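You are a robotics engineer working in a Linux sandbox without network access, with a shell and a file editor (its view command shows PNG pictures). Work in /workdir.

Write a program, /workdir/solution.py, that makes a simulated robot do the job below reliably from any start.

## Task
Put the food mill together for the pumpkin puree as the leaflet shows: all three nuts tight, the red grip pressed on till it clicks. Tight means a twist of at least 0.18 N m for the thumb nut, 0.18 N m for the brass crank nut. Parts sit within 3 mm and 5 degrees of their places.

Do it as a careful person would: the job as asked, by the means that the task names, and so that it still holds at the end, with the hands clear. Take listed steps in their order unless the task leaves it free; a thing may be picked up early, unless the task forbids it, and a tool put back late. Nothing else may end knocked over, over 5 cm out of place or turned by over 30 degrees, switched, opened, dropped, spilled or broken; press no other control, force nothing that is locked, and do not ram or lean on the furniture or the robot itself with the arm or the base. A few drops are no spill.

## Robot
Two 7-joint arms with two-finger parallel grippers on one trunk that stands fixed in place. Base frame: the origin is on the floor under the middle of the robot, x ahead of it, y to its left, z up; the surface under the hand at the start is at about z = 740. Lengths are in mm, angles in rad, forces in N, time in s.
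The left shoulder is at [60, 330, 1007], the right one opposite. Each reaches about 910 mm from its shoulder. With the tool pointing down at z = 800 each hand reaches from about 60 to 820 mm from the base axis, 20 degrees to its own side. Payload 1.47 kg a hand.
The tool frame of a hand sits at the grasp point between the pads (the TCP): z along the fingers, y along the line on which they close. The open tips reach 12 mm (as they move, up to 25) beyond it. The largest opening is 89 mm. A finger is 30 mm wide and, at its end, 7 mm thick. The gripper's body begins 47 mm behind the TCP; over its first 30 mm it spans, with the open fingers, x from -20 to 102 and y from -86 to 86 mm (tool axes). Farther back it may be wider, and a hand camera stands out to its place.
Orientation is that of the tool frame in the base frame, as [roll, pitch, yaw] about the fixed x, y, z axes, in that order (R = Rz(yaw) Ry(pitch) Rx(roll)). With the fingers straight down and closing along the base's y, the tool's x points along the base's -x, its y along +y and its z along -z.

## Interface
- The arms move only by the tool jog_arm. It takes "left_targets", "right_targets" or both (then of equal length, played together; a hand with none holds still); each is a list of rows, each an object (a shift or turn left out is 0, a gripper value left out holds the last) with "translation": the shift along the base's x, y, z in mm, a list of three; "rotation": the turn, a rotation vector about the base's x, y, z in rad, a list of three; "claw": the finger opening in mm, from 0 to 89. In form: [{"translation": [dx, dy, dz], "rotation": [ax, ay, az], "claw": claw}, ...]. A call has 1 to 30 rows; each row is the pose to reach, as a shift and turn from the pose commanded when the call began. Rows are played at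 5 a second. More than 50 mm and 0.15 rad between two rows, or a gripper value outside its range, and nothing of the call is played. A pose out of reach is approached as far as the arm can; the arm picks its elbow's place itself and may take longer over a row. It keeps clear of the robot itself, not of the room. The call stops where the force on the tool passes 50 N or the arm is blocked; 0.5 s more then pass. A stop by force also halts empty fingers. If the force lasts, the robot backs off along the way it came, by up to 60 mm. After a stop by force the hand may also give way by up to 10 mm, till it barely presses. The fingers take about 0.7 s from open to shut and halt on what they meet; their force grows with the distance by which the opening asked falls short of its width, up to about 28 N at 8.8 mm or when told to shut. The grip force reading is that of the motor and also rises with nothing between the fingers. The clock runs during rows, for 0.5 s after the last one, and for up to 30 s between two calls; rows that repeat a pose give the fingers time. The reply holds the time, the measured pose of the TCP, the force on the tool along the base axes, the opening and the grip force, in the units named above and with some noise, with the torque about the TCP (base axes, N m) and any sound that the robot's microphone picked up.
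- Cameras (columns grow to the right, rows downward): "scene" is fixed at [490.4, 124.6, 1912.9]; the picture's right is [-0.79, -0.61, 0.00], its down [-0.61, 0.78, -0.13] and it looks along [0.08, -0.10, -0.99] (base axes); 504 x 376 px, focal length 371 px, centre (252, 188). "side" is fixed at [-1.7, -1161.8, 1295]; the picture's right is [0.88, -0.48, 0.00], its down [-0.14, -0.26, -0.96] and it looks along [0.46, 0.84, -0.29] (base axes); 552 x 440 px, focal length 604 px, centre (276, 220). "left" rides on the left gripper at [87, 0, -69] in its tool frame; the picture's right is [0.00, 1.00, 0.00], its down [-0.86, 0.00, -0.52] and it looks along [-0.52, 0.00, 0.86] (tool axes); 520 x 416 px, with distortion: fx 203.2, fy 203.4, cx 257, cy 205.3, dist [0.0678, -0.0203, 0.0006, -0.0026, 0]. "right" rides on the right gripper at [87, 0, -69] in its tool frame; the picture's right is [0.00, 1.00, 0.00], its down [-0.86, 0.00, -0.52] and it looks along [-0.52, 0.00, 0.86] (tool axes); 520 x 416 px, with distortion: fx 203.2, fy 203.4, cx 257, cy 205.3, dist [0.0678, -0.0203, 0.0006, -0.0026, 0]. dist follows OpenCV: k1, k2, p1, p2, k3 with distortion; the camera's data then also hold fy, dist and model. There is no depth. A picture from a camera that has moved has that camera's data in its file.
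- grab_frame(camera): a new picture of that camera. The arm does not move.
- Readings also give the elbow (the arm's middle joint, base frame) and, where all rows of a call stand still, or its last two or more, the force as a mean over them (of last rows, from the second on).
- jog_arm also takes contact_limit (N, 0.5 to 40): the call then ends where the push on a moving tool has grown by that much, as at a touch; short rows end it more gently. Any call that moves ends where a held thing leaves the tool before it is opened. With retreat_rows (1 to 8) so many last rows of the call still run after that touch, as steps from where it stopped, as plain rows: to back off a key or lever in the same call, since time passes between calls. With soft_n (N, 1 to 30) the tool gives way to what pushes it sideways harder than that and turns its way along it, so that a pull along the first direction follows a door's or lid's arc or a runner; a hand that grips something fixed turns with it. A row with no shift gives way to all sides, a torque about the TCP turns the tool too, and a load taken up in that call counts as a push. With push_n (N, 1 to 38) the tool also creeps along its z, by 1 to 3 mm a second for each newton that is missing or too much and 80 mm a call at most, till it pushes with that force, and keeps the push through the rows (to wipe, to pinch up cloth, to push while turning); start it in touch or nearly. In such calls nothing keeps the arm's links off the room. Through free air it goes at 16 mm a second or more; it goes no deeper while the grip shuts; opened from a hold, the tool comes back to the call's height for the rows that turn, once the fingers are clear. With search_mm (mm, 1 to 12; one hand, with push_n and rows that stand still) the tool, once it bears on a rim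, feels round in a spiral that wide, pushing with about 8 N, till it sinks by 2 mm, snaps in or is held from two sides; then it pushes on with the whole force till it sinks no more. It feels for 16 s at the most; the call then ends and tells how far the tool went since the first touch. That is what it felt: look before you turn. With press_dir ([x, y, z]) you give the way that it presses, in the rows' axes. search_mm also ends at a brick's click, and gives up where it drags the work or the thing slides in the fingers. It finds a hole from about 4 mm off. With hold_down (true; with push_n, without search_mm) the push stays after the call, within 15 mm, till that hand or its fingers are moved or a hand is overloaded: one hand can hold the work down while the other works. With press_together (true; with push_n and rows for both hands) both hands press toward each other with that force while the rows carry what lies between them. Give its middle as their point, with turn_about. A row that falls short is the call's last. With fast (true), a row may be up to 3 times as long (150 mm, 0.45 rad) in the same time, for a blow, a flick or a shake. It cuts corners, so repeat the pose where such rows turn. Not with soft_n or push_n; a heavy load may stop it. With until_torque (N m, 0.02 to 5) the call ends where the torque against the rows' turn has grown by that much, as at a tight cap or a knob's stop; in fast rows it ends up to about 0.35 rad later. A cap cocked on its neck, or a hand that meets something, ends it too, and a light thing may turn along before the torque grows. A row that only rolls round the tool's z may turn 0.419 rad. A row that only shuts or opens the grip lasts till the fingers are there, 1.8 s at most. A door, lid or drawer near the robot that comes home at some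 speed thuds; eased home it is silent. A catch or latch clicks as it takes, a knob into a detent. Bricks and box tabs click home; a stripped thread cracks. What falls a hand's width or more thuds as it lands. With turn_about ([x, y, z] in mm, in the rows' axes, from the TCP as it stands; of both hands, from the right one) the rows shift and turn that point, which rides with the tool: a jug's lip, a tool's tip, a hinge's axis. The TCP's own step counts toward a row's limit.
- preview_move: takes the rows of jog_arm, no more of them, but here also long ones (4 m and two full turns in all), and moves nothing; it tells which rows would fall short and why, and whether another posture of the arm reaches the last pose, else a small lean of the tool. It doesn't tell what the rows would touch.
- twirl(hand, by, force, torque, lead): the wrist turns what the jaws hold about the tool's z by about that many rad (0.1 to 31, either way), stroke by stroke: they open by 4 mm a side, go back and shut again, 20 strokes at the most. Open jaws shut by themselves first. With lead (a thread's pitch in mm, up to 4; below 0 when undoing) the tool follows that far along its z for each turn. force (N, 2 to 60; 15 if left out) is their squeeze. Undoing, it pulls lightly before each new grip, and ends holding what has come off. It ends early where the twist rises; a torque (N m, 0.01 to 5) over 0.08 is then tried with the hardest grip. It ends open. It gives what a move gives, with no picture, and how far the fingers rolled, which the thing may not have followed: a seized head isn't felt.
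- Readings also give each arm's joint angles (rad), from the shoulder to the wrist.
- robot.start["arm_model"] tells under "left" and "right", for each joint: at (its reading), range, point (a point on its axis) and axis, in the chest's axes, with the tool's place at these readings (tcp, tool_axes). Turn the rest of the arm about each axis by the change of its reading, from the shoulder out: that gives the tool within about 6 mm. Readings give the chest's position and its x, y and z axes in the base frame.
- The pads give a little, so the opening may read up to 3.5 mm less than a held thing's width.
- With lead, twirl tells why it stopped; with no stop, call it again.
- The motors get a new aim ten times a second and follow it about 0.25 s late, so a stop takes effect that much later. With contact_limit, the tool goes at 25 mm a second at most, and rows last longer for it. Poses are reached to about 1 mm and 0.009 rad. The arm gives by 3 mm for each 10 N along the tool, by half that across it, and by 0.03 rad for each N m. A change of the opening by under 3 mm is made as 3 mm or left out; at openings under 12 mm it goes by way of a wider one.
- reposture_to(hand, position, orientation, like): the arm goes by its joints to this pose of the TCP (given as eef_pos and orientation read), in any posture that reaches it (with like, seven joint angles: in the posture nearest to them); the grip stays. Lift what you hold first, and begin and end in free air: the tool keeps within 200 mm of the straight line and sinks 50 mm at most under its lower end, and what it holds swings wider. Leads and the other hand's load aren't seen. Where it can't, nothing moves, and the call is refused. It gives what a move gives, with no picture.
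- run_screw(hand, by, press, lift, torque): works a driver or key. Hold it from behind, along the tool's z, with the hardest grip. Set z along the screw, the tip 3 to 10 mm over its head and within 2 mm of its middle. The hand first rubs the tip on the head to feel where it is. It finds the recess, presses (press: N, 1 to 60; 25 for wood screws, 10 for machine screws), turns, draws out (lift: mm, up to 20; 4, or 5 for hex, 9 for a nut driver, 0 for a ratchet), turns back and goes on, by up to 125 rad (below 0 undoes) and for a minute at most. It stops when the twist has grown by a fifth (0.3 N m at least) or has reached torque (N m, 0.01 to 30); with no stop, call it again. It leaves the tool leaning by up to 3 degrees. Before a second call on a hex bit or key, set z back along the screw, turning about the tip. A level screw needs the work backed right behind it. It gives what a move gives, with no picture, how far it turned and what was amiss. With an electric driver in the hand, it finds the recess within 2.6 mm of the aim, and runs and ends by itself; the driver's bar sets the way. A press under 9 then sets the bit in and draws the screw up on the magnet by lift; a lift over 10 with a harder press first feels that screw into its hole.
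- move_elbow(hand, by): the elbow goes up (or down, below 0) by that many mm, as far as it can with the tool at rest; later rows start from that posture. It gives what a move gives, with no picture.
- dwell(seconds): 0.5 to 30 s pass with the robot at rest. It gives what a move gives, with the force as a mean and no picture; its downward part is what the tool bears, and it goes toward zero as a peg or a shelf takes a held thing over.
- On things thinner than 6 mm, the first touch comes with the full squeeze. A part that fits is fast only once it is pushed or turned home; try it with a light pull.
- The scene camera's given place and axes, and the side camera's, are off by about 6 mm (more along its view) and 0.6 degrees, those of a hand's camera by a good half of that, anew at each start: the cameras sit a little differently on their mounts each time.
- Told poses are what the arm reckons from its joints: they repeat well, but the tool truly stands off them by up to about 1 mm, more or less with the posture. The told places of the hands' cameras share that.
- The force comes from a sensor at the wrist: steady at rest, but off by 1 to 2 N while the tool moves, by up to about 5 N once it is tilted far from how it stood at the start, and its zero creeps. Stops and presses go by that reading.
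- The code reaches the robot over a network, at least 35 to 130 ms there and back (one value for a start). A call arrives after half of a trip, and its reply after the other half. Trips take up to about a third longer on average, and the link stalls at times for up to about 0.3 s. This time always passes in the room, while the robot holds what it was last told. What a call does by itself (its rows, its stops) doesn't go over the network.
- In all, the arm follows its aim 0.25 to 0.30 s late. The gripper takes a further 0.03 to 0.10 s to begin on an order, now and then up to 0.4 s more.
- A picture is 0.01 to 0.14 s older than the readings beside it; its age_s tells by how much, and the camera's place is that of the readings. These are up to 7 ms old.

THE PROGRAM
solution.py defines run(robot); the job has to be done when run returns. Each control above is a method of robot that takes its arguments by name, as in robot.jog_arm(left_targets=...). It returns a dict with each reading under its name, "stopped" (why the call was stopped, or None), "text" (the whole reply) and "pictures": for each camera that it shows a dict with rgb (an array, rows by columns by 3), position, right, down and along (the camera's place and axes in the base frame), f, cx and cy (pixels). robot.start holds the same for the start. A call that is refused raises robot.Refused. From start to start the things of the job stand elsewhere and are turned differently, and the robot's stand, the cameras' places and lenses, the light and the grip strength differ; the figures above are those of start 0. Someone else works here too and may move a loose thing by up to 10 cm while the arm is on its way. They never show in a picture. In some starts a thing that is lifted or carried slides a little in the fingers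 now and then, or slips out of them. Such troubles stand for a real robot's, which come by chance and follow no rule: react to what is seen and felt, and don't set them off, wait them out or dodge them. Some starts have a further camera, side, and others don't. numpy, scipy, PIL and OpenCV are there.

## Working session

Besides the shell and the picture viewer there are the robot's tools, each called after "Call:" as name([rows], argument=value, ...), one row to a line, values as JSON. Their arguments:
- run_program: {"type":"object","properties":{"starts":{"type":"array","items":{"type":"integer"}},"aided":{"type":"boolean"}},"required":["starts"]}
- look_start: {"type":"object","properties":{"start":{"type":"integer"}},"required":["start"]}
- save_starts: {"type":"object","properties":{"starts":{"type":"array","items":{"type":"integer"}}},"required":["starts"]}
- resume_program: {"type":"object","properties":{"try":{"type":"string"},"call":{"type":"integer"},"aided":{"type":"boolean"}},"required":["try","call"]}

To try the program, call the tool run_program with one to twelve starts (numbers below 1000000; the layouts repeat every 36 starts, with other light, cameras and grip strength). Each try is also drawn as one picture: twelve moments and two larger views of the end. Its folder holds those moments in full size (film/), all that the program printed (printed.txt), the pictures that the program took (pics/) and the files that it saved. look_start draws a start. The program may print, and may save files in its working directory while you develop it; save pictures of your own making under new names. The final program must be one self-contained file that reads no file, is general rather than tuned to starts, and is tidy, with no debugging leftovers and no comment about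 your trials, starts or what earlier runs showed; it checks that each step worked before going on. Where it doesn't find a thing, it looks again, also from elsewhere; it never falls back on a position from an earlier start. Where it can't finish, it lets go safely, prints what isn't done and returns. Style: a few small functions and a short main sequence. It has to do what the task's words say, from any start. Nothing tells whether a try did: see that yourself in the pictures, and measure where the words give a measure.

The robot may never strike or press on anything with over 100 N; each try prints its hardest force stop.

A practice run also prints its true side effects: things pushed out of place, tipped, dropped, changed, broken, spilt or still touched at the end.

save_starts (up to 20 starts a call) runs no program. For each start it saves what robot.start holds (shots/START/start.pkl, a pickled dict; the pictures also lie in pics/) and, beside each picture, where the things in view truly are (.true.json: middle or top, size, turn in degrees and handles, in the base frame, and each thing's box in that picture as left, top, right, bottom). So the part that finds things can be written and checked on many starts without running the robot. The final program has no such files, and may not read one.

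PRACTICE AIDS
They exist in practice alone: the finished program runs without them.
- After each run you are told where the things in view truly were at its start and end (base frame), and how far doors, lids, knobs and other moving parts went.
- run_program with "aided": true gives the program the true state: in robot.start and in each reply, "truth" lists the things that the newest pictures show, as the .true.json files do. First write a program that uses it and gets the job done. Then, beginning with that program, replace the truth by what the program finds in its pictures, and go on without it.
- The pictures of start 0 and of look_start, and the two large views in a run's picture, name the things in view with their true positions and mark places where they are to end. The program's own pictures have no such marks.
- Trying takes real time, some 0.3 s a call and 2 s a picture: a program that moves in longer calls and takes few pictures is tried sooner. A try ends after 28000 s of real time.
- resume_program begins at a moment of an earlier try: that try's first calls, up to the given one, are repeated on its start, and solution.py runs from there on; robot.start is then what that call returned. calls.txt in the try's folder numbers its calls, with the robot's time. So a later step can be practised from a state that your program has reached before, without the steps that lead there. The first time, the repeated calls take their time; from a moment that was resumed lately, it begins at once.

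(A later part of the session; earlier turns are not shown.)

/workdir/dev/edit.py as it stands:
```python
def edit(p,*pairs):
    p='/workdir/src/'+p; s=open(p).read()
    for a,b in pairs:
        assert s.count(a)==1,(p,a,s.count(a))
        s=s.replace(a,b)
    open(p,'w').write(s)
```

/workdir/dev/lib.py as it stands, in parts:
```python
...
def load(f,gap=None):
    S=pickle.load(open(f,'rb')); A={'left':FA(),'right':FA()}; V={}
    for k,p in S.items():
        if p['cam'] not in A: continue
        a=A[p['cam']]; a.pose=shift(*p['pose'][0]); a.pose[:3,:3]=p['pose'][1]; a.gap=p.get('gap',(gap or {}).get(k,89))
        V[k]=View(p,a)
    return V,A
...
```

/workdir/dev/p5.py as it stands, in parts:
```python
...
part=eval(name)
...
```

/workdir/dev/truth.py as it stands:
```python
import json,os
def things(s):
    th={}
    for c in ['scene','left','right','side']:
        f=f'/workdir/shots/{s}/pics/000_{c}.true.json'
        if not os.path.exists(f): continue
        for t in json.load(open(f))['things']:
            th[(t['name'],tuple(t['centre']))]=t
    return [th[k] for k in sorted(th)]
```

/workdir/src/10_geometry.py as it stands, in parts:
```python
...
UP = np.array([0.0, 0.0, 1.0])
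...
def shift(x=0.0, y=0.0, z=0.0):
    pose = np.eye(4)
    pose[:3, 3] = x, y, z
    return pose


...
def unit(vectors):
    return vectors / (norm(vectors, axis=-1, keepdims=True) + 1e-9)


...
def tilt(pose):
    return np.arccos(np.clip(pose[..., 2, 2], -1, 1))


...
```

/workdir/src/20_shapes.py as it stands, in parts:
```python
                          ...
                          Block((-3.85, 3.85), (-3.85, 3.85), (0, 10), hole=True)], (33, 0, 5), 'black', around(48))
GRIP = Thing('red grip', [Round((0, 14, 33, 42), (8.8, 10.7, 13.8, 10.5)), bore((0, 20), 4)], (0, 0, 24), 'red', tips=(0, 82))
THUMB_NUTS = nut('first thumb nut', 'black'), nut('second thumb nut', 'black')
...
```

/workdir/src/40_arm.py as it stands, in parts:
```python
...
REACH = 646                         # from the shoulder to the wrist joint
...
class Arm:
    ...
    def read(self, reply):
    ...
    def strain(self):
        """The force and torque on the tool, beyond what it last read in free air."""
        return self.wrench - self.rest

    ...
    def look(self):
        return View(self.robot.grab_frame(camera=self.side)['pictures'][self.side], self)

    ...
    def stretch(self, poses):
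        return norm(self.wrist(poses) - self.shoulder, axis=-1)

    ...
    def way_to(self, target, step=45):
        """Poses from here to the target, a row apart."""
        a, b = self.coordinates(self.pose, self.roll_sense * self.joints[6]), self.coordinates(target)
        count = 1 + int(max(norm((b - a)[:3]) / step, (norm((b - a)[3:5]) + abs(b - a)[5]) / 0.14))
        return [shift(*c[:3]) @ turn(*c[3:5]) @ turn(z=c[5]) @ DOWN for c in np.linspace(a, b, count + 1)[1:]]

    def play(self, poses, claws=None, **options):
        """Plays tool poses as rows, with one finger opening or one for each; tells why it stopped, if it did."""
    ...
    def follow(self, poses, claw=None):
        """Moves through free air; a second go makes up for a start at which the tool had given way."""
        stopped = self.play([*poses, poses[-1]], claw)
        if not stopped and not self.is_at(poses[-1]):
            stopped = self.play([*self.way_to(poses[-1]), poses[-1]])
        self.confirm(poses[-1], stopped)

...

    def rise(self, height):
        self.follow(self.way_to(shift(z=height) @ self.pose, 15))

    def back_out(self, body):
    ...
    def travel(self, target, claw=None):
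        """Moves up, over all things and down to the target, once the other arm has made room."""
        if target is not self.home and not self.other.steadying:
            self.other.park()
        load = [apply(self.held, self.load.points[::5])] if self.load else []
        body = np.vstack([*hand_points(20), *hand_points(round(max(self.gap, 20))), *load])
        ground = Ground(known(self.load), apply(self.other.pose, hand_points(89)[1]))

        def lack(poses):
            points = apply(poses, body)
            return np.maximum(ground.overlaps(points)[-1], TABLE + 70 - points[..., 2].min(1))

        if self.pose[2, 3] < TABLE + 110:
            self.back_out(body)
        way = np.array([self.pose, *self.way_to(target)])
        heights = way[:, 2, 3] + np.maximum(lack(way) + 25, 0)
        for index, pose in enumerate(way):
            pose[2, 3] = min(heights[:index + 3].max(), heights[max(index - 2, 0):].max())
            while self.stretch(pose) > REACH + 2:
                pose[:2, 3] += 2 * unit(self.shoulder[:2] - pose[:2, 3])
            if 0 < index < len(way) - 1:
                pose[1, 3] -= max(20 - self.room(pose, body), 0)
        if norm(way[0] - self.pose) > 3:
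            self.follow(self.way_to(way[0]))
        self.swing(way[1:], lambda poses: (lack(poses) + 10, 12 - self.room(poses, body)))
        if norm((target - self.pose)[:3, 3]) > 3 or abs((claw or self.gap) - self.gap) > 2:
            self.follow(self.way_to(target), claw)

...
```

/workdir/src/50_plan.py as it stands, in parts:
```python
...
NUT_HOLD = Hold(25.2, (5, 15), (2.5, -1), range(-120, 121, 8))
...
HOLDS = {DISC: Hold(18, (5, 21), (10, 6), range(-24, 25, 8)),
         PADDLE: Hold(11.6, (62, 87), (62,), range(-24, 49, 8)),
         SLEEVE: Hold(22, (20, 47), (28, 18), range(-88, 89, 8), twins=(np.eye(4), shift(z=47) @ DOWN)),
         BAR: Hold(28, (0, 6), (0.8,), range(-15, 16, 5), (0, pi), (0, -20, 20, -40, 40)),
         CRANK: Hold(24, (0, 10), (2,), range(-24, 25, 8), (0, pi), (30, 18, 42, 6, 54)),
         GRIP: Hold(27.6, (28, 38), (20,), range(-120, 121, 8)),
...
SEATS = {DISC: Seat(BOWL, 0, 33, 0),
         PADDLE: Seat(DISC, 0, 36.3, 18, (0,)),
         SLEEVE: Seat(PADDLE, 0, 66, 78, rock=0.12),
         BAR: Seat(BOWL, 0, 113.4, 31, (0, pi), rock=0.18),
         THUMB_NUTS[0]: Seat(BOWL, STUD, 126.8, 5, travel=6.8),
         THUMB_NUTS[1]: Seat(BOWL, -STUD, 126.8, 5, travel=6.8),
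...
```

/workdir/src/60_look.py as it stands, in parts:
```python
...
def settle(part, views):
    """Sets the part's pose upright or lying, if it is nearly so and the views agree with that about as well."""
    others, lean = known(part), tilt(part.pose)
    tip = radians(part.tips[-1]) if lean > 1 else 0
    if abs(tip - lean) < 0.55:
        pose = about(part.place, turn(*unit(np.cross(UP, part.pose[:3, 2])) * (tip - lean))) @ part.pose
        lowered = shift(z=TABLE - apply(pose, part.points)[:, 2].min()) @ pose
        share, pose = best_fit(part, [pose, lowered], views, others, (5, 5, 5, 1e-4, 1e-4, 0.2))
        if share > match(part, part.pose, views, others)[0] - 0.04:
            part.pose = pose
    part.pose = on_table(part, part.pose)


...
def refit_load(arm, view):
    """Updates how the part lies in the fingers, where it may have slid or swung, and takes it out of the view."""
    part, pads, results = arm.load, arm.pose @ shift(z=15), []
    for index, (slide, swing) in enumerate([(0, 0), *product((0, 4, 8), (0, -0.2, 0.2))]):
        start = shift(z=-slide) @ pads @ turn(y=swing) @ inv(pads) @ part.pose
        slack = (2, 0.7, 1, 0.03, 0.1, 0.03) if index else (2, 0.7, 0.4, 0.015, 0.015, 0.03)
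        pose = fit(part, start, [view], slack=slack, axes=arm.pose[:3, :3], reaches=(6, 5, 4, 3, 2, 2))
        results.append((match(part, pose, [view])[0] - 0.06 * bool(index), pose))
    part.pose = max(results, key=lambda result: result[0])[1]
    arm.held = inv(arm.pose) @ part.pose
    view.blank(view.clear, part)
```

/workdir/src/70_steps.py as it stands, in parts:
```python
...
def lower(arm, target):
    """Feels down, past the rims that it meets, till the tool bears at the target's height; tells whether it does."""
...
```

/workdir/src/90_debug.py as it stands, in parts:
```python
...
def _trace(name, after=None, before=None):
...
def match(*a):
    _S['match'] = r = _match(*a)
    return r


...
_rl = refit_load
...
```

```bash
cd /workdir; cat src/70_steps.py src/80_run.py src/90_debug.py
```

```text
# ---------------------------------------------------------------- putting parts in place

def pick(arm, part, grasp, views, avoid):
    """Takes the part up. Where the fingers land on something, that place is added to avoid and they open less from then on."""
    hold, others = HOLDS[part], known(part)
    arm.travel(part.pose @ grasp @ APPROACH, hold.opening - 8 * bool(avoid))
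    view, lean = arm.look(), 0.1 if tilt(part.pose) > 0.02 else 1e-4
    own = [earlier for earlier in views if earlier.arm is arm]      # the two arms differ a little on where things are
    pose = fit(part, part.pose, [view, *own], others, (3, 3, 2 if own else 0.3, lean, lean, 0.1))
    if match(part, pose, [view], others)[0] < 0.2:
        raise Failed(f'the {part.name} is not where it was')
    part.pose = pose = on_table(part, pose)
    touched = arm.feel(pose @ grasp)
    if norm((arm.pose - pose @ grasp)[:3, 3]) > hold.spare + 2 * (not touched):
        avoid.append(apply(pose @ grasp, hold.tips[0]))
        raise Failed(f'the fingers do not get round the {part.name}')
    if touched:
        arm.play([shift(z=1) @ arm.pose])
    if not arm.shut_on(hold.width):
        raise Failed(f'the fingers missed the {part.name}')
    arm.load, arm.held, arm.origin = part, inv(arm.pose) @ pose, pose


def set_down(arm, goal):
    """Puts the held part on the table."""
    arm.travel(shift(z=25) @ goal @ inv(arm.held))
    refit_load(arm, arm.look())
    arm.feel(shift(z=-20) @ goal @ inv(arm.held))
    arm.let_go()


def line_up(arm, spin):
    """Looks at the held part and the mill; gives the tool pose at which the part is on its seat."""
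    view, seat = arm.look(), SEATS[arm.load]
    refit_load(arm, view)
    if not refit_mill([view]):
        raise Failed('the bowl is not where it was')
    if arm.load in (PADDLE, CRANK, GRIP):
        refit_part(seat.host, [view])
    return seat.pose @ spin @ inv(arm.held)


def gauge(arm, target):
    """Sets the held nut off centre on the tip of its thread, to learn how high it sits in the fingers."""
    tip = shift(*4.4 * target[:3, 1] + SEATS[arm.load].entry * UP) @ target
    arm.follow(arm.way_to(shift(z=6) @ tip))
    if arm.feel(shift(z=-10) @ tip):
        arm.held = inv(arm.pose) @ shift(z=tip[2, 3] - arm.pose[2, 3]) @ arm.load.pose
    arm.play(arm.way_to(shift(z=10) @ arm.pose))


def jiggles(part):
    """Spots in the frame of the part's seat, each with small motions that help it over a rim from there.

    Wiping finds a stud or pin. The loose shaft would only go along with that, so parts are rocked onto it;
    so would the crank, unless the grip is wiped along it.
    """
    if part is GRIP:
        spots = sorted(product((0, 4.5, -4.5), (0, 2.5, -2.5, 5, -5)), key=lambda spot: hypot(spot[0], 2 * spot[1]))
        return [(shift(*spot), [shift(3 * sin(a)) for a in spread(0, 2 * pi, 0.6)]) for spot in spots]
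    swing, roll = 0.04 * (part is CRANK), SEATS[part].rock
    wipes = [(shift(y=y), [shift(r * cos(a), r * sin(a)) @ turn(z=swing * r) for a in (way, way + pi / 2)
                           for r in reach * np.array([1, 2, 1, 0, -1, -2, -1, 0]) / 2])
             for y, way, reach in zip((0, 1.6, -1.6, 0, 3.2, -3.2), radians((0, 0, 0, 45, 0, 0)), (2.5, 2.5, 2.5, 4, 4, 4))]
    rocks = [(shift(x, -1.2 * side), [*(turn(x=side * roll * share) for share in (0, 0.5, 1, 1, 0.5)), shift(-x, 1.2 * side)])
             for x in (0, 2, -2, 3.5, -3.5) for side in (1, -1)]
    return rocks[:6] + wipes[:2] + rocks[6:] if roll else wipes


def pass_rim(arm, target):
    """Sets the held part anew on the rim that it bears on and jiggles it, spot by spot; tells whether it sank."""
    mouth, rim = inv(target) @ SEATS[arm.load].pose, arm.pose[2, 3]
    for spot, jiggle in jiggles(arm.load):
        start = shift(z=rim - target[2, 3]) @ target @ mouth @ spot @ inv(mouth)
        arm.play(shift(*arm.yielded + 2 * UP) @ np.array([arm.pose, *arm.way_to(start)]))
        arm.feel(shift(z=-5) @ start)
        if arm.pose[2, 3] > rim - 1.2:
            arm.play(arm.pose @ mouth @ jiggle @ inv(mouth), push_n=4, press_dir=[0, 0, -1])
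        if arm.pose[2, 3] < rim - 1.2:
            return True
    return False


def lower(arm, target):
    """Feels down, past the rims that it meets, till the tool bears at the target's height; tells whether it does."""
    while True:
        arm.feel(shift(*(arm.pose[:3, 3] + arm.yielded - target[:3, 3])[:2], -8) @ target)
        above = arm.pose[2, 3] - target[2, 3]
        if above < 1.8 or not pass_rim(arm, target):
            return -6.5 < above < 1.8


def insert(arm, goal):
    """Lowers the held part onto its seat and lets go."""
    part = arm.load
    seat = SEATS[part]
    spin, hover = inv(seat.pose) @ goal, shift(z=seat.entry + 6)
    arm.travel(shift(z=max(seat.entry + 25, 125 - seat.height)) @ goal @ inv(arm.held))
    for _ in range(3):
        target = line_up(arm, spin)
        if HOLDS[part] is NUT_HOLD:
            gauge(arm, target)
        else:
            arm.feel(hover @ target)
        target = line_up(arm, spin)
        arm.follow(arm.way_to(hover @ target))
        if lower(arm, target) and (not seat.travel or norm((line_up(arm, spin) - arm.pose)[:2, 3]) < 6.5):
            arm.let_go()
            return
        arm.play(arm.way_to(shift(z=target[2, 3] + seat.entry + 20 - arm.pose[2, 3]) @ arm.pose, 10))
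    raise Failed(f'the {part.name} does not go onto its seat')


def sits(part, views):
    """Whether the views show the part on its seat; if so, it is taken to be there."""
    before, seat = part.pose, SEATS[part]
    part.pose, part.mounted = seat.pose, True
    part.mounted = refit_mill(views) and (part is not GRIP or refit_part(CRANK, views)) and refit_part(part, views)
    if not part.mounted:
        part.pose = before
    elif part in (BAR, GRIP):
        part.pose = seat.pose
    return part.mounted


def carry(arms, part, avoid):
    """Takes the part to its seat, or to a stopover where it can't get there as it lies."""
    seat = SEATS[part]
    if part in (CRANK, GRIP):
        refit_part(seat.host, locate_mill(arms))
    views = locate(arms, part)
    sweep = Sweep(views, (part.place[:2] - 90, part.place[:2] + 90), known())
    goals = np.array([seat.pose @ turn(z=spin) for spin in seat.spins])
    plan = plan_carry(arms, part, part.pose, goals, seat.entry + 25, sweep, avoid)
    cost, put = plan[0], insert
    if cost > 4:
        middle = Sweep(close_views(nearest(arms, part.place), np.array([470, 0, 0])), ((300, -330), (690, 330)), known())
        for stops in stopovers(part, middle):
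            first = plan_carry(arms, part, part.pose, stops, 40, sweep, avoid)
            second = plan_carry(arms, part, stops[0], goals, seat.entry + 25, middle)
            if hypot(first[0], second[0]) < cost:
                plan, cost, put = first, hypot(first[0], second[0]), set_down
    if cost == np.inf:
        raise Failed(f'the {part.name} lies where no hand can take it')
    _, arm, grasp, goal = plan
    pick(arm, part, grasp, views, avoid)
    put(arm, goal)
    arm.rise(45)
    if put is insert and not sits(part, [arm.look()]):
        raise Failed(f'the {part.name} is not seen on its seat')


# ---------------------------------------------------------------- fastening

BEARING, TIGHT, AMPLE = 0.09, 0.18, 0.3     # N m: a nut has come to bear, is tight, and is turned no further


def pivot(pose):
    """The point between the fingertips through which the axis of a gripped nut runs."""
    return apply(pose, (0, 0, fingertip(NUT_HOLD.width) - 9))


def tight(torques):
    """Whether the latest torques on a nut show that it is tight."""
    return torques[-1] >= AMPLE or sum(torque >= TIGHT for torque in torques[-10:]) >= 5


def strokes(arm, arc, push, turned, most):
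    """Turns the nut between the fingers on till it is tight, or has turned the most; tells whether it got tight.

    While the nut runs free the hand pushes on it and gives way sideways, lest it drag the mill.
    """
    stride, last = 3 if tilt(arc[0] @ DOWN) < 0.01 else 1, len(arc) - 1
    at, torques = len(arc) // 2, [0]
    while turned < most and not tight(torques):
        centring = min(last / 18, 1) * (pivot(arm.pose) - pivot(arc[0]))        # short strokes tell little of the middle
        back, before = shift(*centring[:2]) @ arc, arm.wrench[5]
        arm.follow([*back[at:0:-stride], back[0]])
        drift, at, sunk = (before - arm.wrench[5]) / at, 0, 0       # the sensor's zero drifts along the arc
        if not arm.shut_on(NUT_HOLD.width):
            raise Failed('the nut is not between the fingers')
        while at < last and turned < most and not tight(torques):
            free, high = max(torques[-4:]) < BEARING, pivot(arm.pose)[2] > pivot(arc[0])[2] - 2.5
            count = min(6 if free and turned < 35 else 3, last - at)
            ease = GIVE * (arm.strain[:3] * (free, free, 1) - push * free * high * UP)
            step = shift(*pivot(arm.pose) + ease - pivot(arc[0])) @ arc[at:at + count + 1]
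            if arm.play([*step[:-1:stride], step[-1]]):
                raise Failed('the hand was stopped while it turned a nut')
            at, turned, sunk = at + count, turned + count * NOTCH, sunk - ease[2]
            torques.append(arm.strain[5] - drift * at + np.cross(arm.pose[:3, 3] - pivot(arm.pose), arm.strain[:3])[2] / 1000)
        arm.let_go(12, (*arm.yielded[:2], sunk))
    return tight(torques)


def screw(arm, nut, arc, push, turned=0, most=55):
    """Brings the fingers round the nut and turns it along the arc; tells whether it is down and tight."""
    middle = len(arc) // 2
    arm.travel(shift(z=35) @ arc[middle], NUT_HOLD.opening)
    inspect(arm, nut)
    arc = shift(*(nut.pose[:3, 3] - pivot(arc[0]))[:2]) @ arc
    if arm.feel(arc[middle]):
        raise Failed(f'the fingers do not get round the {nut.name}')
    firm = strokes(arm, arc, push, turned, most)
    arm.rise(35)
    arm.follow(arm.way_to(shift(z=35) @ arc[middle]))
    inspect(arm, nut)
    return firm and nut.pose[2, 3] < SEATS[nut].pose[2, 3] - 2


def fasten_bar(arms, nut):
    """Tightens a thumb nut with the arm that has more room round it."""
    ground = Ground(known(nut))
    (worth, arc), arm = max(((turning_arc(arm, nut, ground), arm) for arm in arms), key=lambda plan: plan[0][0])
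    if not worth:
        raise Failed(f'no hand can turn the {nut.name}')
    if not screw(arm, nut, arc, 3):
        raise Failed(f'the {nut.name} did not get tight')


def swung(angles):
    """The motions that swing the crank round the shaft by these angles."""
    return about(CRANK.pose[:3, 3], np.array([turn(z=angle) for angle in angles]))


def fasten_crank(arms, nut):
    """Tightens the brass nut while the other hand holds the crank by its pin.

    The nut drags the shaft to one end of its play in the crank; a swing to and fro centres it before it is clamped.
    """
    set_crank(arms, 0.15)
    plan = plan_steadying(arms)
    if not plan:
        raise Failed('no hand can hold the crank')
    helper, grasp, arc = plan
    helper.travel(CRANK.pose @ grasp @ APPROACH, 30)
    inspect(helper, CRANK)
    if helper.feel(CRANK.pose @ grasp) or not helper.shut_on(PIN_HOLD.width):
        raise Failed('the fingers missed the crank')
    helper.steadying = True
    for turned, most in (0, 34), (34, 42), (42, 58):
        if screw(helper.other, nut, arc, 14, turned, most):
            break
        pin = apply(CRANK.pose, (PIN, 0, 0))
        helper.play([shift(*place - pin) @ helper.pose for place in apply(swung((0.1, 0.19, 0.19, 0.1, 0)), [pin])[:, 0]])
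    else:
        raise Failed(f'the {nut.name} did not get tight')
    helper.other.park()
    helper.let_go()
    helper.follow(helper.way_to(helper.pose @ APPROACH, 15))


def set_crank(arms, tolerance):
    """Turns the crank, and the paddle with it, till they lie along the bar."""
    for _ in range(7):
        views = locate_mill(arms)
        if not refit_part(CRANK, views):
            raise Failed('the crank is not in its place')
        play = wrap(twist(PADDLE.pose) - twist(CRANK.pose)) if BRASS_NUT.done and refit_part(PADDLE, views) else 0
        off = wrap(twist(BOWL.pose) - twist(CRANK.pose) - play / 2 * (abs(play) < 0.17))
        if abs(off) < tolerance:
            return
        level = shift(*CRANK.pose[:3, 3]) @ turn(z=twist(CRANK.pose)) @ inv(CRANK.pose)
        swing = swung(spread(0, np.clip(off, -1.2, 1.2), 0.06)) @ level
        sweep = Sweep(views, (CRANK.place[:2] - 90, CRANK.place[:2] + 90), known())
        plan = plan_carry(arms, CRANK, CRANK.pose, swing[-1:] @ CRANK.pose, 40, sweep)
        if plan[0] == np.inf:
            raise Failed('no hand can turn the crank')
        _, arm, grasp, _ = plan
        arm.travel(CRANK.pose @ grasp @ APPROACH, HOLDS[CRANK].opening)
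        if arm.feel(CRANK.pose @ grasp) or not arm.shut_on(HOLDS[CRANK].width):
            raise Failed('the fingers missed the crank')
        arm.play(shift(*arm.yielded) @ swing @ arm.pose)
        arm.let_go()
        arm.rise(45)
    raise Failed('the crank does not stay along the bar')


def fasten_grip(arms, grip):
    """Presses the grip on with shut fingers, harder and harder till it clicks."""
    top = shift(*apply(grip.pose, (0, 0, 42)))
    hands = np.array([top @ hand_pose((0, 0, 0), yaw, lean) @ shift(z=-fingertip(0))
                      for yaw, lean in product(around(24), radians((0, 8, 16)))])
    costs = np.array([effort(arm, hands, Ground(known(grip)), 0, 20) for arm in arms])
    which, index = np.unravel_index(costs.argmin(), costs.shape)
    arm, hand = arms[which], inv(top) @ hands[index]
    arm.travel(shift(z=30) @ top @ hand, 0)
    inspect(arm, CRANK, grip)
    top = shift(*apply(grip.pose, (0, 0, 42)))
    arm.follow(arm.way_to(shift(z=8) @ top @ hand))
    if not arm.feel(shift(z=-8) @ top @ hand):
        raise Failed(f'the fingers missed the {grip.name}')
    for force in range(12, 37, 4):
        arm.play([arm.pose] * 8, push_n=force, press_dir=[0, 0, -1])
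        clicked = re.search('heard:.*(snap|click)', arm.text)
        if clicked:
            break
    arm.play(arm.way_to(shift(z=arm.yielded[2] + 25) @ arm.pose, 4))
    if not clicked:
        raise Failed(f'the {grip.name} did not click')
# ---------------------------------------------------------------- the job

STEPS = [(DISC, None), (PADDLE, None), (SLEEVE, None), (BAR, None), *[(nut, fasten_bar) for nut in THUMB_NUTS],
         (CRANK, None), (BRASS_NUT, fasten_crank), (GRIP, fasten_grip)]


def withdraw(arms):
    """Puts back what the hands carry, lets go of all else and takes them out of the way."""
    for arm in sorted(arms, key=lambda arm: arm.steadying):
        if arm.load:
            with suppress(Failed):
                set_down(arm, arm.origin)
        if arm.load:
            arm.feel(shift(z=TABLE - arm.pose[2, 3]) @ arm.pose)
        arm.let_go()
        arm.park()


def assemble(arms, part, fasten):
    """Mounts a part and fastens it, trying again after mishaps."""
    avoid = []
    for _ in range(8):
        try:
            if not part.mounted:
                carry(arms, part, avoid)
            if part.mounted and fasten:
                fasten(arms, part)
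            part.done = part.mounted
            if part.done:
                return
        except Failed as trouble:
            print(f'Trying again: {trouble}.')
            withdraw(arms)
            views = locate_mill(arms)
            if part.pose is None or part.pose[2, 3] > TABLE + 28:
                sits(part, views)
    raise Failed(f'the {part.name} could not be fitted')


def run(robot):
    arms = left, right = Arm(robot, 'left'), Arm(robot, 'right')
    left.other, right.other = right, left
    for thing in THINGS:
        thing.pose, thing.mounted, thing.done = None, False, False
    try:
        find_parts(find_fixtures(arms))
        for part, fasten in STEPS:
            assemble(arms, part, fasten)
        set_crank(arms, radians(1.6))
    except Failed as trouble:
        undone = ', '.join(part.name for part, _ in STEPS if not part.done)
        print(f'Not done: {undone or "the crank along the bar"} ({trouble}).')
    with suppress(Failed):
        withdraw(arms)


# ================================================================ debug appendix
import pickle, time, traceback
np.set_printoptions(precision=1, suppress=True, linewidth=250)
_MAXFAIL, _MAXWALL = 5, 4500
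_LOG, _VIEWS, _S = open('log.txt', 'w'), open('views.pkl', 'wb'), dict(n=0, t=0, truth={}, t0=time.time(), depth=0)
_NM = {'bowl': 'food mill bowl', 'sieve disc': 'sieve disc', 'paddle': 'mill paddle', 'cross bar': 'cross bar', 'crank': 'mill crank', 'red grip': 'crank grip',
       'brass nut': 'brass crank nut', 'first thumb nut': 'thumb nut', 'second thumb nut': 'thumb nut', 'sleeve': 'bearing sleeve', 'leaflet': 'leaflet'}
_CEN = {'bowl': (-25.5, 11, 66), 'sieve disc': (0, 0, 10.5), 'paddle': (0, 16, 54), 'cross bar': (0, 0, 3), 'crank': (33, 0, 12.5), 'red grip': (0, 0, 21), 'sleeve': (0, 0, 23.5), 'leaflet': (96, 0, 133)}


def _log(*a):
    print('%4d t%.0f w%.0f' % (_S['n'], _S['t'], time.time() - _S['t0']), ' ' * _S['depth'], *a, file=_LOG, flush=True)


def _desc(t, pose=None):
    pose = t.pose if pose is None else pose
    if pose is None:
        return t.name + ' None'
    c = apply(pose, _CEN.get(t.name, (0, 0, 7.5)))
    s = '%s %s y%.1f t%.1f' % (t.name, c, np.degrees(twist(pose)), np.degrees(tilt(pose)))
    T = _S['truth'].get(_NM[t.name])
    if T:
        x = min(T, key=lambda x: norm(c - x['centre']))
        s += ' ERR %s (y%d t%d)' % (c - x['centre'], x['yaw'], x['tilt'])
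    return s


class _Proxy:
    def __init__(self, robot):
        self.r, self.start, self.Refused = robot, robot.start, robot.Refused

    def __getattr__(self, name):
        def call(**kw):
            try:
                o = getattr(self.r, name)(**kw)
            except self.Refused as e:
                _log('REFUSED', name, str(e)[:300])
                raise
            _S['n'] += 1
            if time.time() - _S['t0'] > _MAXWALL:
                raise RuntimeError('dev guard: time')
            _S['t'] = o.get('time', _S['t'])
            if o.get('truth') and name == 'grab_frame':
                for k in {t['name'] for t in o['truth']}:
                    _S['truth'][k] = [t for t in o['truth'] if t['name'] == k]
            if name != 'grab_frame':
                h = 'left' if 'left_targets' in kw or kw.get('hand') == 'left' else 'right'
                extra = [l[:200] for l in o['text'].split('\n') if l and not l.startswith(('left_', 'right_', 'chest', 'time', 'stops so', 'left joints', 'right joints', 'truth'))]
                _log('.', h[0], len(kw.get(h + '_targets', [])) or name[:3], {k: v for k, v in kw.items() if 'targets' not in k and k not in ('press_dir', 'position', 'orientation', 'like', 'hand')} or '', np.array(o[h + '_eef_pos']), np.degrees(o[h + '_orientation']),
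                     'F', o[h + '_wrist_force'], 'T', o[h + '_torque'], 'g', o[h + '_finger_gap'], 'q', np.array(o[h + '_joint angles']), 'Ey', o[h + '_elbow'][1], extra or '')
            return o
        return call


_look = Arm.look


def _look2(arm):
    v = _look(arm)
    v.n = _S['n']
    p = dict(v.lens)
    p['rgb'] = cv2.imencode('.png', p['rgb'])[1]
    pickle.dump(dict(n=v.n, picture=p, side=arm.side, pose=arm.pose, gap=arm.gap, error=arm.camera_error, truth=dict(_S['truth']), load=arm.load and THINGS.index(arm.load),
                     poses=[t.pose for t in THINGS], mounted=[t.mounted for t in THINGS]), _VIEWS)
    _VIEWS.flush()
    _log('look', arm.side)
    return v


Arm.look = _look2


def _trace(name, after=None, before=None):
    f = globals()[name]

    def g(*a, **kw):
        if before:
            _log('>', name, before(*a, **kw))
        _S['depth'] += 1
        try:
            r = f(*a, **kw)
        except Failed as e:
            _log('FAILED in', name, e)
            if e is not _S.get('last'):
                _S['last'], _S['fails'] = e, _S.get('fails', 0) + 1
            if _S['fails'] >= _MAXFAIL or 'blocked' in str(e):
                raise RuntimeError('dev guard')
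            raise
        finally:
            _S['depth'] -= 1
        if after:
            _log('=', name, after(r, *a, **kw))
        return r
    globals()[name] = g


_match = match


def match(*a):
    _S['match'] = r = _match(*a)
    return r


def _plan(r, arms, part, start, *a):
    if len(r) < 2:
        return 'none'
    return '%.2f %s lean %.0f>%.0f yaw %.0f>%.0f goal %s' % (r[0], r[1].side, *[np.degrees(f(p @ r[2] @ DOWN)) for f in (tilt, twist) for p in (start, r[3])], r[3][:3, 3])


_trace('find', lambda r, t, *a, **k: '%.2f %s' % (r[0], _desc(t, r[1]) if r[1] is not None else t.name))
_trace('calibrate', lambda r, arm: '%s %s %s %s' % (r, arm.camera_error[:3, 3], np.degrees(rotation_vector(arm.camera_error)), _desc(BOWL)))
_trace('find_wall', lambda r, v: r)
_trace('settle', lambda r, t, v: _desc(t))
_bf = best_fit


def best_fit(*a):
    r = _bf(*a)
    _S['match'] = r[0], _S['match'][1]
    return r


_trace('refit_mill', lambda r, *a: '%s m%.2f/%d %s' % (r, *_S['match'], _desc(BOWL)))
_trace('refit_part', lambda r, t, *a: '%s m%.2f/%d %s' % (r, *_S['match'], _desc(t)))
_trace('refit_load', lambda r, arm, v: 'from %s moved %s %s %s' % (_S['held'][:3, 3], (arm.held - _S['held'])[:3, 3], np.degrees(rotation_vector(arm.held @ inv(_S['held']))), _desc(arm.load)))
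_rl = refit_load


def refit_load(arm, view):
    _S['held'] = arm.held
    clear = view.clear.copy()
    _rl(arm, view)
    clear, view.clear = view.clear, clear
    _log('  load match %.2f/%d' % _match(arm.load, arm.load.pose, [view]))
    view.clear = clear


_trace('plan_carry', _plan)
_trace('pick', lambda r, arm, part, *a: 'm%.2f gap %.1f %s' % (_S['match'][0], arm.gap, _desc(part)), lambda arm, part, *a: part.name)
_trace('insert', lambda r, *a: '', lambda *a: '')
_trace('set_down', None, lambda *a: '')
_trace('lower', lambda r, arm, h: '%s above %.1f' % (r, arm.pose[2, 3] - h[2, 3]))
_trace('pass_rim', lambda r, arm, h: '%s above %.1f' % (r, arm.pose[2, 3] - h[2, 3]), lambda arm, h: 'above %.1f' % (arm.pose[2, 3] - h[2, 3]))
_trace('sits', lambda r, t, v: '%s %s' % (r, t.name))
_trace('assemble', lambda r, arms, t, f: 'DONE ' + t.name, lambda arms, t, f: t.name)
_trace('screw', lambda r, arm, t, *a, **k: '%s %s' % (r, t.name), lambda arm, t, arc, *a, **k: '%s arc %d pitch %.0f' % (arm.side, len(arc), np.degrees(tilt(arc[0] @ DOWN))))
_trace('set_crank', lambda *a: 'SET', lambda *a: '')
_trace('carry')
_trace('gauge', lambda r, arm, t: _desc(arm.load, arm.pose @ arm.held))
_play, _strokes = Arm.play, strokes


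def strokes(*a):
    _S['turned'] = a[3]
    try:
        return _strokes(*a)
    finally:
        _S['turned'] = None


def _play2(arm, *a, **k):
    before, shut = arm.pose, arm.gap < 30
    r = _play(arm, *a, **k)
    if _S.get('turned') is not None and shut and arm.gap < 30:
        _S['turned'] -= rotation_vector(arm.pose @ inv(before))[2]
        tq = arm.strain[5] + np.cross(arm.pose[:3, 3] - pivot(arm.pose), arm.strain[:3])[2] / 1000
        if _S['turned'] > 36.5 or tq > 0.06 or arm.other.steadying and _S['turned'] % 6 < 0.85:
            arm.robot.grab_frame(camera=arm.side)
            T = _S['truth']
            if T:
                nut = min(T.get('thumb nut', []) + T.get('brass crank nut', []), key=lambda x: norm(x['centre'] - pivot(arm.pose)))
                _log('TQ %.2f tq %.2f gap %.1f z %.1f nut %d bowl %d %s paddle %d crank %d' % (_S['turned'], tq, arm.gap, pivot(arm.pose)[2], nut['yaw'], T['food mill bowl'][0]['yaw'], T['food mill bowl'][0]['centre'][:2], T['mill paddle'][0]['yaw'], T['mill crank'][0]['yaw']))
    return r


Arm.play = _play2
_trace('locate', None, lambda arms, t: t.name)
for _n in 'fasten_bar', 'fasten_crank', 'fasten_grip':
    _trace(_n, None, lambda *a: '')
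STEPS = [(p, f and globals()[f.__name__]) for p, f in STEPS]
_RECHECK = False
if _RECHECK:
    STEPS.insert(6, STEPS[4])
_ONLY_LOCATE = False
if _ONLY_LOCATE:
    def assemble(arms, part, fasten):
        if HOLDS[part] is NUT_HOLD:
            locate(arms, part)
            arms[0].look()
        if part is GRIP:
            raise Failed('enough')
_run = run


def run(robot):
    try:
        _run(_Proxy(robot))
    except Exception:
        _log(traceback.format_exc())
        print('CRASH', traceback.format_exc()[-300:])
    _log('END')
```

```bash
cd /workdir; cp -r src src_old8; cat dev/edit.py; cat dev/lib.py; cat dev/p5.py; cat dev/p3.py | head -40; ls runs/030_start62 | head; grep -n "FAILED\|= find \|= settle" runs/030_start62/log.txt | tail -12 | cut -c1-200
```

```text
def edit(p,*pairs):
    p='/workdir/src/'+p; s=open(p).read()
    for a,b in pairs:
        assert s.count(a)==1,(p,a,s.count(a))
        s=s.replace(a,b)
    open(p,'w').write(s)
import sys,glob,pickle,time,types
sys.path.insert(0,'/workdir/dev')
exec(''.join(open(f).read() for f in sorted(glob.glob('/workdir/src/[1-8]*.py'))))
np.set_printoptions(precision=2,suppress=True,linewidth=200)
from truth import things
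def fake(): return types.SimpleNamespace(camera_error=np.eye(4),gap=89,pose=None)
class FA:
    def __init__(s): s.camera_error=np.eye(4); s.gap=89
def load(f,gap=None):
    S=pickle.load(open(f,'rb')); A={'left':FA(),'right':FA()}; V={}
    for k,p in S.items():
        if p['cam'] not in A: continue
        a=A[p['cam']]; a.pose=shift(*p['pose'][0]); a.pose[:3,:3]=p['pose'][1]; a.gap=p.get('gap',(gap or {}).get(k,89))
        V[k]=View(p,a)
    return V,A
def overlay(v,items,size=None,out=400,others=(),full=False):
    us=[v.project(apply(M,shown_edges(t,M,v,[o for o in others if o is not t])[:,:3])) for t,M in items]; u=np.vstack(us)
    im=v.lens['rgb'][...,::-1].copy()
    if full:
        s=full; A=np.array([[s,0,(s-1)/2],[0,s,(s-1)/2]],float); sz=(int(520*s),int(416*s))
        im[(v.clear==0)&(cv2.dilate(v.clear,np.ones((3,3)))>0)]=(255,0,0)
    else:
        c=v.project(apply(items[0][1],items[0][0].middle)); size=size or (np.abs(u-c).max()*2+16 if len(u) else 60); s=out/size; sz=(out,out)
        A=np.array([[s,0,out/2-c[0]*s],[0,s,out/2-c[1]*s]])
    im=cv2.warpAffine(im,A,sz,flags=cv2.INTER_CUBIC)
    for q in u*s+A[:,2]: cv2.circle(im,tuple(np.round(q*8).astype(int)),6 if full else 9,(0,255,0),-1,cv2.LINE_AA,3)
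    return im
def sheet(ims,cols,name='a'):
    ims=list(ims)+[ims[0]*0]*(-len(ims)%cols)
    cv2.imwrite(f'/workdir/v/{name}.png',np.vstack([np.hstack(ims[i:i+cols]) for i in range(0,len(ims),cols)]))
def true_bowl(s):
    t=[t for t in things(s) if t['name']=='food mill bowl'][0]
    return shift(*t['centre'][:2],740)@turn(z=radians(t['yaw']))@shift(25.5,-11)
def show(M): return '%s rv%s'%(M[:3,3],np.degrees(rotation_vector(M)))
def views_of(run,s,ns=None):
    """views from a run's views.pkl: dict n -> View (with .rec)"""
    f=open(f'/workdir/runs/{run}_start{s}/views.pkl','rb'); V={}; A={'left':FA(),'right':FA()}
    while True:
        try: r=pickle.load(f)
        except EOFError: break
        if ns is not None and r['n'] not in ns: continue
        p=dict(r['picture']); p['rgb']=cv2.imdecode(p['rgb'],1); a=FA(); a.pose=r['pose']; a.gap=r['gap']; a.camera_error=r['error']
        v=View(p,a); v.rec=r; V[r['n']]=v
    return V
def restore(v):
    for t,p,m in zip(THINGS,v.rec['poses'],v.rec['mounted']): t.pose,t.mounted=p,m
exec(open('/workdir/dev/p3.py').read().split("if __name__")[0])
run,s,n,name=sys.argv[1:5]; n=int(n)
V=views_of(run,s,[n]); restore(V[n]); arms=mkarms(int(s),596)
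part=eval(name)
if len(sys.argv)>5: part.pose=eval(sys.argv[5])
hold=HOLDS[part]; ground=Ground(known(part)); floor=max(apply(part.pose,part.points)[:,2].min(),TABLE)
G,C=map(np.array,zip(*hold.grasps(part.pose,floor))); H=part.pose@G
print([ (l.pose[:3,3]) for l in LEAFLETS if l.pose is not None])
empty=Ground([])
for a in arms:
    e0=effort(a,H,empty,hold.opening,40); e1=effort(a,H,Undercut(known(part)),hold.opening,40); e2=effort(a,H@APPROACH,ground,hold.opening,40)
    print(a.side,len(H),np.isfinite(e0).sum(),np.isfinite(e1).sum(),np.isfinite(e2).sum())
    for i in np.argsort(np.where(np.isfinite(e1),e1-10,e0))[:12]:
        if np.isfinite(e0[i]): print('  lean %.0f yaw %.0f C %.2f e %.2f %.2f %.2f stretch %.0f %.0f'%(np.degrees(tilt(H[i]@DOWN)),np.degrees(twist(H[i]@DOWN)),C[i],e0[i],e1[i],e2[i],a.stretch(H[i]),a.stretch(shift(z=40)@H[i])))
exec(open('/workdir/dev/lib.py').read())
def mkarms(s,wall=None):
    st=pickle.load(open(f'/workdir/shots/{s%36}/start.pkl','rb')); rb=types.SimpleNamespace(start=st)
    arms=Arm(rb,'left'),Arm(rb,'right'); arms[0].other,arms[1].other=arms[1],arms[0]
    for a in arms: a.wall=wall or 600
    return arms
if __name__=='__main__':
    V=views_of('024',40,[434,436,439]); restore(V[439]); arms=mkarms(40,596)
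    part=CRANK; views=[V[434],V[436]]
    sweep=Sweep(views,(part.place[:2]-90,part.place[:2]+90),known())
    hold=HOLDS[part]; ground=Ground(known(part)); floor=max(apply(part.pose,part.points)[:,2].min(),TABLE)
    G,C=map(np.array,zip(*hold.grasps(part.pose,floor))); H=part.pose@G; goal=SEATS[part].pose
    cl=sweep.clutter(apply(H,hand_points(hold.opening)[0]),floor); a=arms[0]
    e1=effort(a,H,ground,hold.opening,40); e2=effort(a,H@APPROACH,ground,hold.opening,40); e3=effort(a,goal@G,ground,hold.opening,46)
    for i in range(len(G)): print(G[i][:3,3].round(0),'%.2f cl %.2f e %.2f %.2f %.2f'%(C[i],cl[i],e1[i],e2[i],e3[i]), np.degrees(twist(G[i]@DOWN)).round())
calls.txt
film
film.png
log.txt
pics
printed.txt
solution.py
views.pkl
395: 265 t424 w947     = find 0.76 second thumb nut [ 896.9 -330.1  745.7] y3.6 t6.6 ERR [ 0.9  0.9 -1.3] (y28 t0)
396: 265 t424 w947     = settle second thumb nut [ 897.3 -330.3  747.5] y3.6 t0.0 ERR [1.3 0.7 0.5] (y28 t0)
420: 269 t432 w962    FAILED in carry the second thumb nut lies where no hand can take it
436: 282 t455 w991     = find 0.77 second thumb nut [ 896.8 -330.1  745.9] y-0.6 t6.7 ERR [ 0.8  0.9 -1.1] (y28 t0)
437: 282 t455 w991     = settle second thumb nut [ 897.3 -330.2  747.5] y-0.6 t0.0 ERR [1.3 0.8 0.5] (y28 t0)
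461: 286 t462 w1008    FAILED in carry the second thumb nut lies where no hand can take it
477: 299 t488 w1038     = find 0.76 second thumb nut [ 897.1 -330.3  745.8] y-1.2 t7.7 ERR [ 1.1  0.7 -1.2] (y28 t0)
478: 299 t488 w1038     = settle second thumb nut [ 897.6 -330.4  747.5] y-1.2 t0.0 ERR [1.6 0.6 0.5] (y28 t0)
502: 303 t495 w1052    FAILED in carry the second thumb nut lies where no hand can take it
518: 316 t518 w1080     = find 0.77 second thumb nut [ 897.4 -329.9  744.7] y7.9 t6.8 ERR [ 1.4  1.1 -2.3] (y28 t0)
519: 316 t518 w1080     = settle second thumb nut [ 897.8 -330.1  747.5] y7.9 t0.0 ERR [1.8 0.9 0.5] (y28 t0)
543: 320 t524 w1096    FAILED in carry the second thumb nut lies where no hand can take it
```

```bash
cd /workdir; export OMP_NUM_THREADS=1; python3 - <<'E'
exec(open('dev/edit.py').read())
edit('20_shapes.py',("'red', tips=(0, 82))","'red', tips=(0, 83))"))
edit('60_look.py',
("if share > match(part, part.pose, views, others)[0] - 0.04:","if share > match(part, part.pose, views, others)[0] - (0.12 if tip and abs(tip - lean) < 0.2 else 0.04):"),
('''def refit_load(arm, view):
    """Updates how the part lies in the fingers, where it may have slid or swung, and takes it out of the view."""
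''','''def refit_load(arm, view, gauged=False):
    """Updates how the part lies in the fingers, where it may have slid or swung, and takes it out of the view.

    A height that was gauged by touch is kept, for the picture tells little along its line of sight.
    """
'''),
('''    part.pose = max(results, key=lambda result: result[0])[1]
    arm.held =''','''    pose = max(results, key=lambda result: result[0])[1]
    sight = unit(part.place - view.eye)
    part.pose = shift(*gauged * sight * (part.pose - pose)[2, 3] / min(sight[2], -0.3)) @ pose
    arm.held ='''))
edit('40_arm.py',
('''    def rise(self, height):
        self.follow(self.way_to(shift(z=height) @ self.pose, 15))
''','''    def within_reach(self, pose):
        """The pose, drawn in toward the shoulder as far as need be."""
        while self.stretch(pose) > REACH + 2:
            pose = shift(*2 * unit(self.shoulder[:2] - pose[:2, 3])) @ pose
        return pose

    def rise(self, height):
        self.follow([self.within_reach(pose) for pose in self.way_to(shift(z=height) @ self.pose, 15)])
'''),
('''            while self.stretch(pose) > REACH + 2:
                pose[:2, 3] += 2 * unit(self.shoulder[:2] - pose[:2, 3])
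            if 0 <''','''            pose[:] = self.within_reach(pose)
            if 0 <'''))
edit('70_steps.py',
("view, lean = arm.look(), 0.1 if tilt(part.pose) > 0.02 else 1e-4",
 "view, lean = arm.look(), 1e-4 if min(abs(tilt(part.pose) - radians(part.tips))) < 0.002 else 0.1"),
("def line_up(arm, spin):","def line_up(arm, spin, gauged=False):"),
("    refit_load(arm, view)\n    if not refit_mill","    refit_load(arm, view, gauged)\n    if not refit_mill"),
('''def insert(arm, goal):''','''def caught(arm):
    """Whether the held part is round its stud or pin, which then resists a small shift both ways."""
    way, forces = SEATS[arm.load].pose[:3, 0], []
    for step in arm.yielded + UP + 2.5 * way, -5 * way, 2.5 * way - UP:
        arm.play([shift(*step) @ arm.pose] * 3)
        forces.append(arm.strain[:3] @ way)
    return min(-forces[0], forces[1]) > 0.8


def insert(arm, goal):'''),
('''        target = line_up(arm, spin)
        arm.follow(arm.way_to(hover @ target))
        if lower(arm, target) and (not seat.travel or norm((line_up(arm, spin) - arm.pose)[:2, 3]) < 6.5):
''','''        target = line_up(arm, spin, HOLDS[part] is NUT_HOLD)
        arm.follow(arm.way_to(hover @ target))
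        if lower(arm, target) and (not seat.travel or caught(arm)):
'''))
edit('90_debug.py',
("lambda r, arm, v: 'from %s","lambda r, arm, v, *a: 'from %s"),
("def refit_load(arm, view):","def refit_load(arm, view, *a):"),("    _rl(arm, view)","    _rl(arm, view, *a)"),
("_trace('carry')","_trace('carry')\n_trace('caught', lambda r, arm: '%s %s' % (r, arm.load.name), lambda arm: '')"))
E
grep -n "look right" runs/030_start62/log.txt | sed -n '14,30p'; python3 dev/p5.py 030 62 265 'THUMB_NUTS[1]' 'shift(897.3,-330.3,740)'; cat dev/v2.py
```

```text
120:  78 t150 w339     look right
131:  83 t158 w354    look right
141:  87 t163 w362     look right
143:  89 t165 w366     look right
150:  92 t170 w377     look right
158:  98 t181 w401     look right
163: 100 t184 w415     look right
178: 108 t199 w456    look right
232: 136 t243 w554     look right
234: 138 t244 w558     look right
241: 141 t250 w569     look right
249: 147 t260 w588     look right
257: 151 t264 w600     look right
270: 158 t276 w626     look right
277: 161 t281 w635    look right
288: 167 t289 w647     look right
382: 259 t416 w934     look right
[array([ 834.15, -609.98,  741.5 ]), array([822.41, -84.32, 741.5 ])]
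left 1104 0 0 0
right 1104 40 0 29
  lean 32 yaw 0 C 0.44 e 0.78 inf inf stretch 637 634
  lean 32 yaw 0 C 0.11 e 0.83 inf inf stretch 637 634
  lean 32 yaw -15 C 0.44 e 0.89 inf inf stretch 641 639
  lean 32 yaw 15 C 0.44 e 0.89 inf 0.85 stretch 641 639
  lean 40 yaw 0 C 0.44 e 0.89 inf 1.98 stretch 618 613
  lean 40 yaw -15 C 0.44 e 0.91 inf inf stretch 622 617
  lean 40 yaw 15 C 0.44 e 0.91 inf 1.00 stretch 622 617
  lean 40 yaw 0 C 0.11 e 0.94 inf 1.98 stretch 618 613
  lean 32 yaw -15 C 0.11 e 0.94 inf inf stretch 641 639
  lean 32 yaw 15 C 0.11 e 0.94 inf 0.85 stretch 641 639
  lean 40 yaw -30 C 0.44 e 0.95 inf inf stretch 636 632
  lean 40 yaw 30 C 0.44 e 0.95 inf 1.04 stretch 636 633
exec(open('/workdir/dev/lib.py').read())
# v2.py run:start:n:name:size ...  (crop round the thing's true place)
NM={'BOWL':'food mill bowl','DISC':'sieve disc','PADDLE':'mill paddle','BAR':'cross bar','CRANK':'mill crank','GRIP':'crank grip','BRASS_NUT':'brass crank nut','SLEEVE':'bearing sleeve','0':'thumb nut','1':'thumb nut'}
ims=[]
for a in sys.argv[1:]:
    run,s,n,name,size=a.split(':'); n=int(n); size=float(size)
    v=views_of(run,s,[n])[n]; restore(v)
    if ',' in name: c=np.array(eval(name),float); t=None
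    else:
        t=globals()[name] if name in globals() else THUMB_NUTS[int(name)]
        T=v.rec['truth'][NM[name]]; c=np.array(min(T,key=lambda x:norm(np.array(x['centre'])-(t.place if t.pose is not None else 0)))['centre'])
    u=v.project(c); k=400/size; A=np.array([[k,0,200-u[0]*k],[0,k,200-u[1]*k]])
    im=cv2.warpAffine(v.lens['rgb'][...,::-1],A,(400,400),flags=cv2.INTER_CUBIC)
    if t is not None and t.pose is not None:
        for q in v.project(apply(t.pose,shown_edges(t,t.pose,v,known(t))[:,:3]))*k+A[:,2]: cv2.circle(im,tuple(np.round(q*8).astype(int)),8,(0,255,0),-1,cv2.LINE_AA,3)
    cv2.putText(im,a,(5,15),0,.5,(0,255,255)); ims.append(im)
sheet(ims,min(len(ims),3))
```

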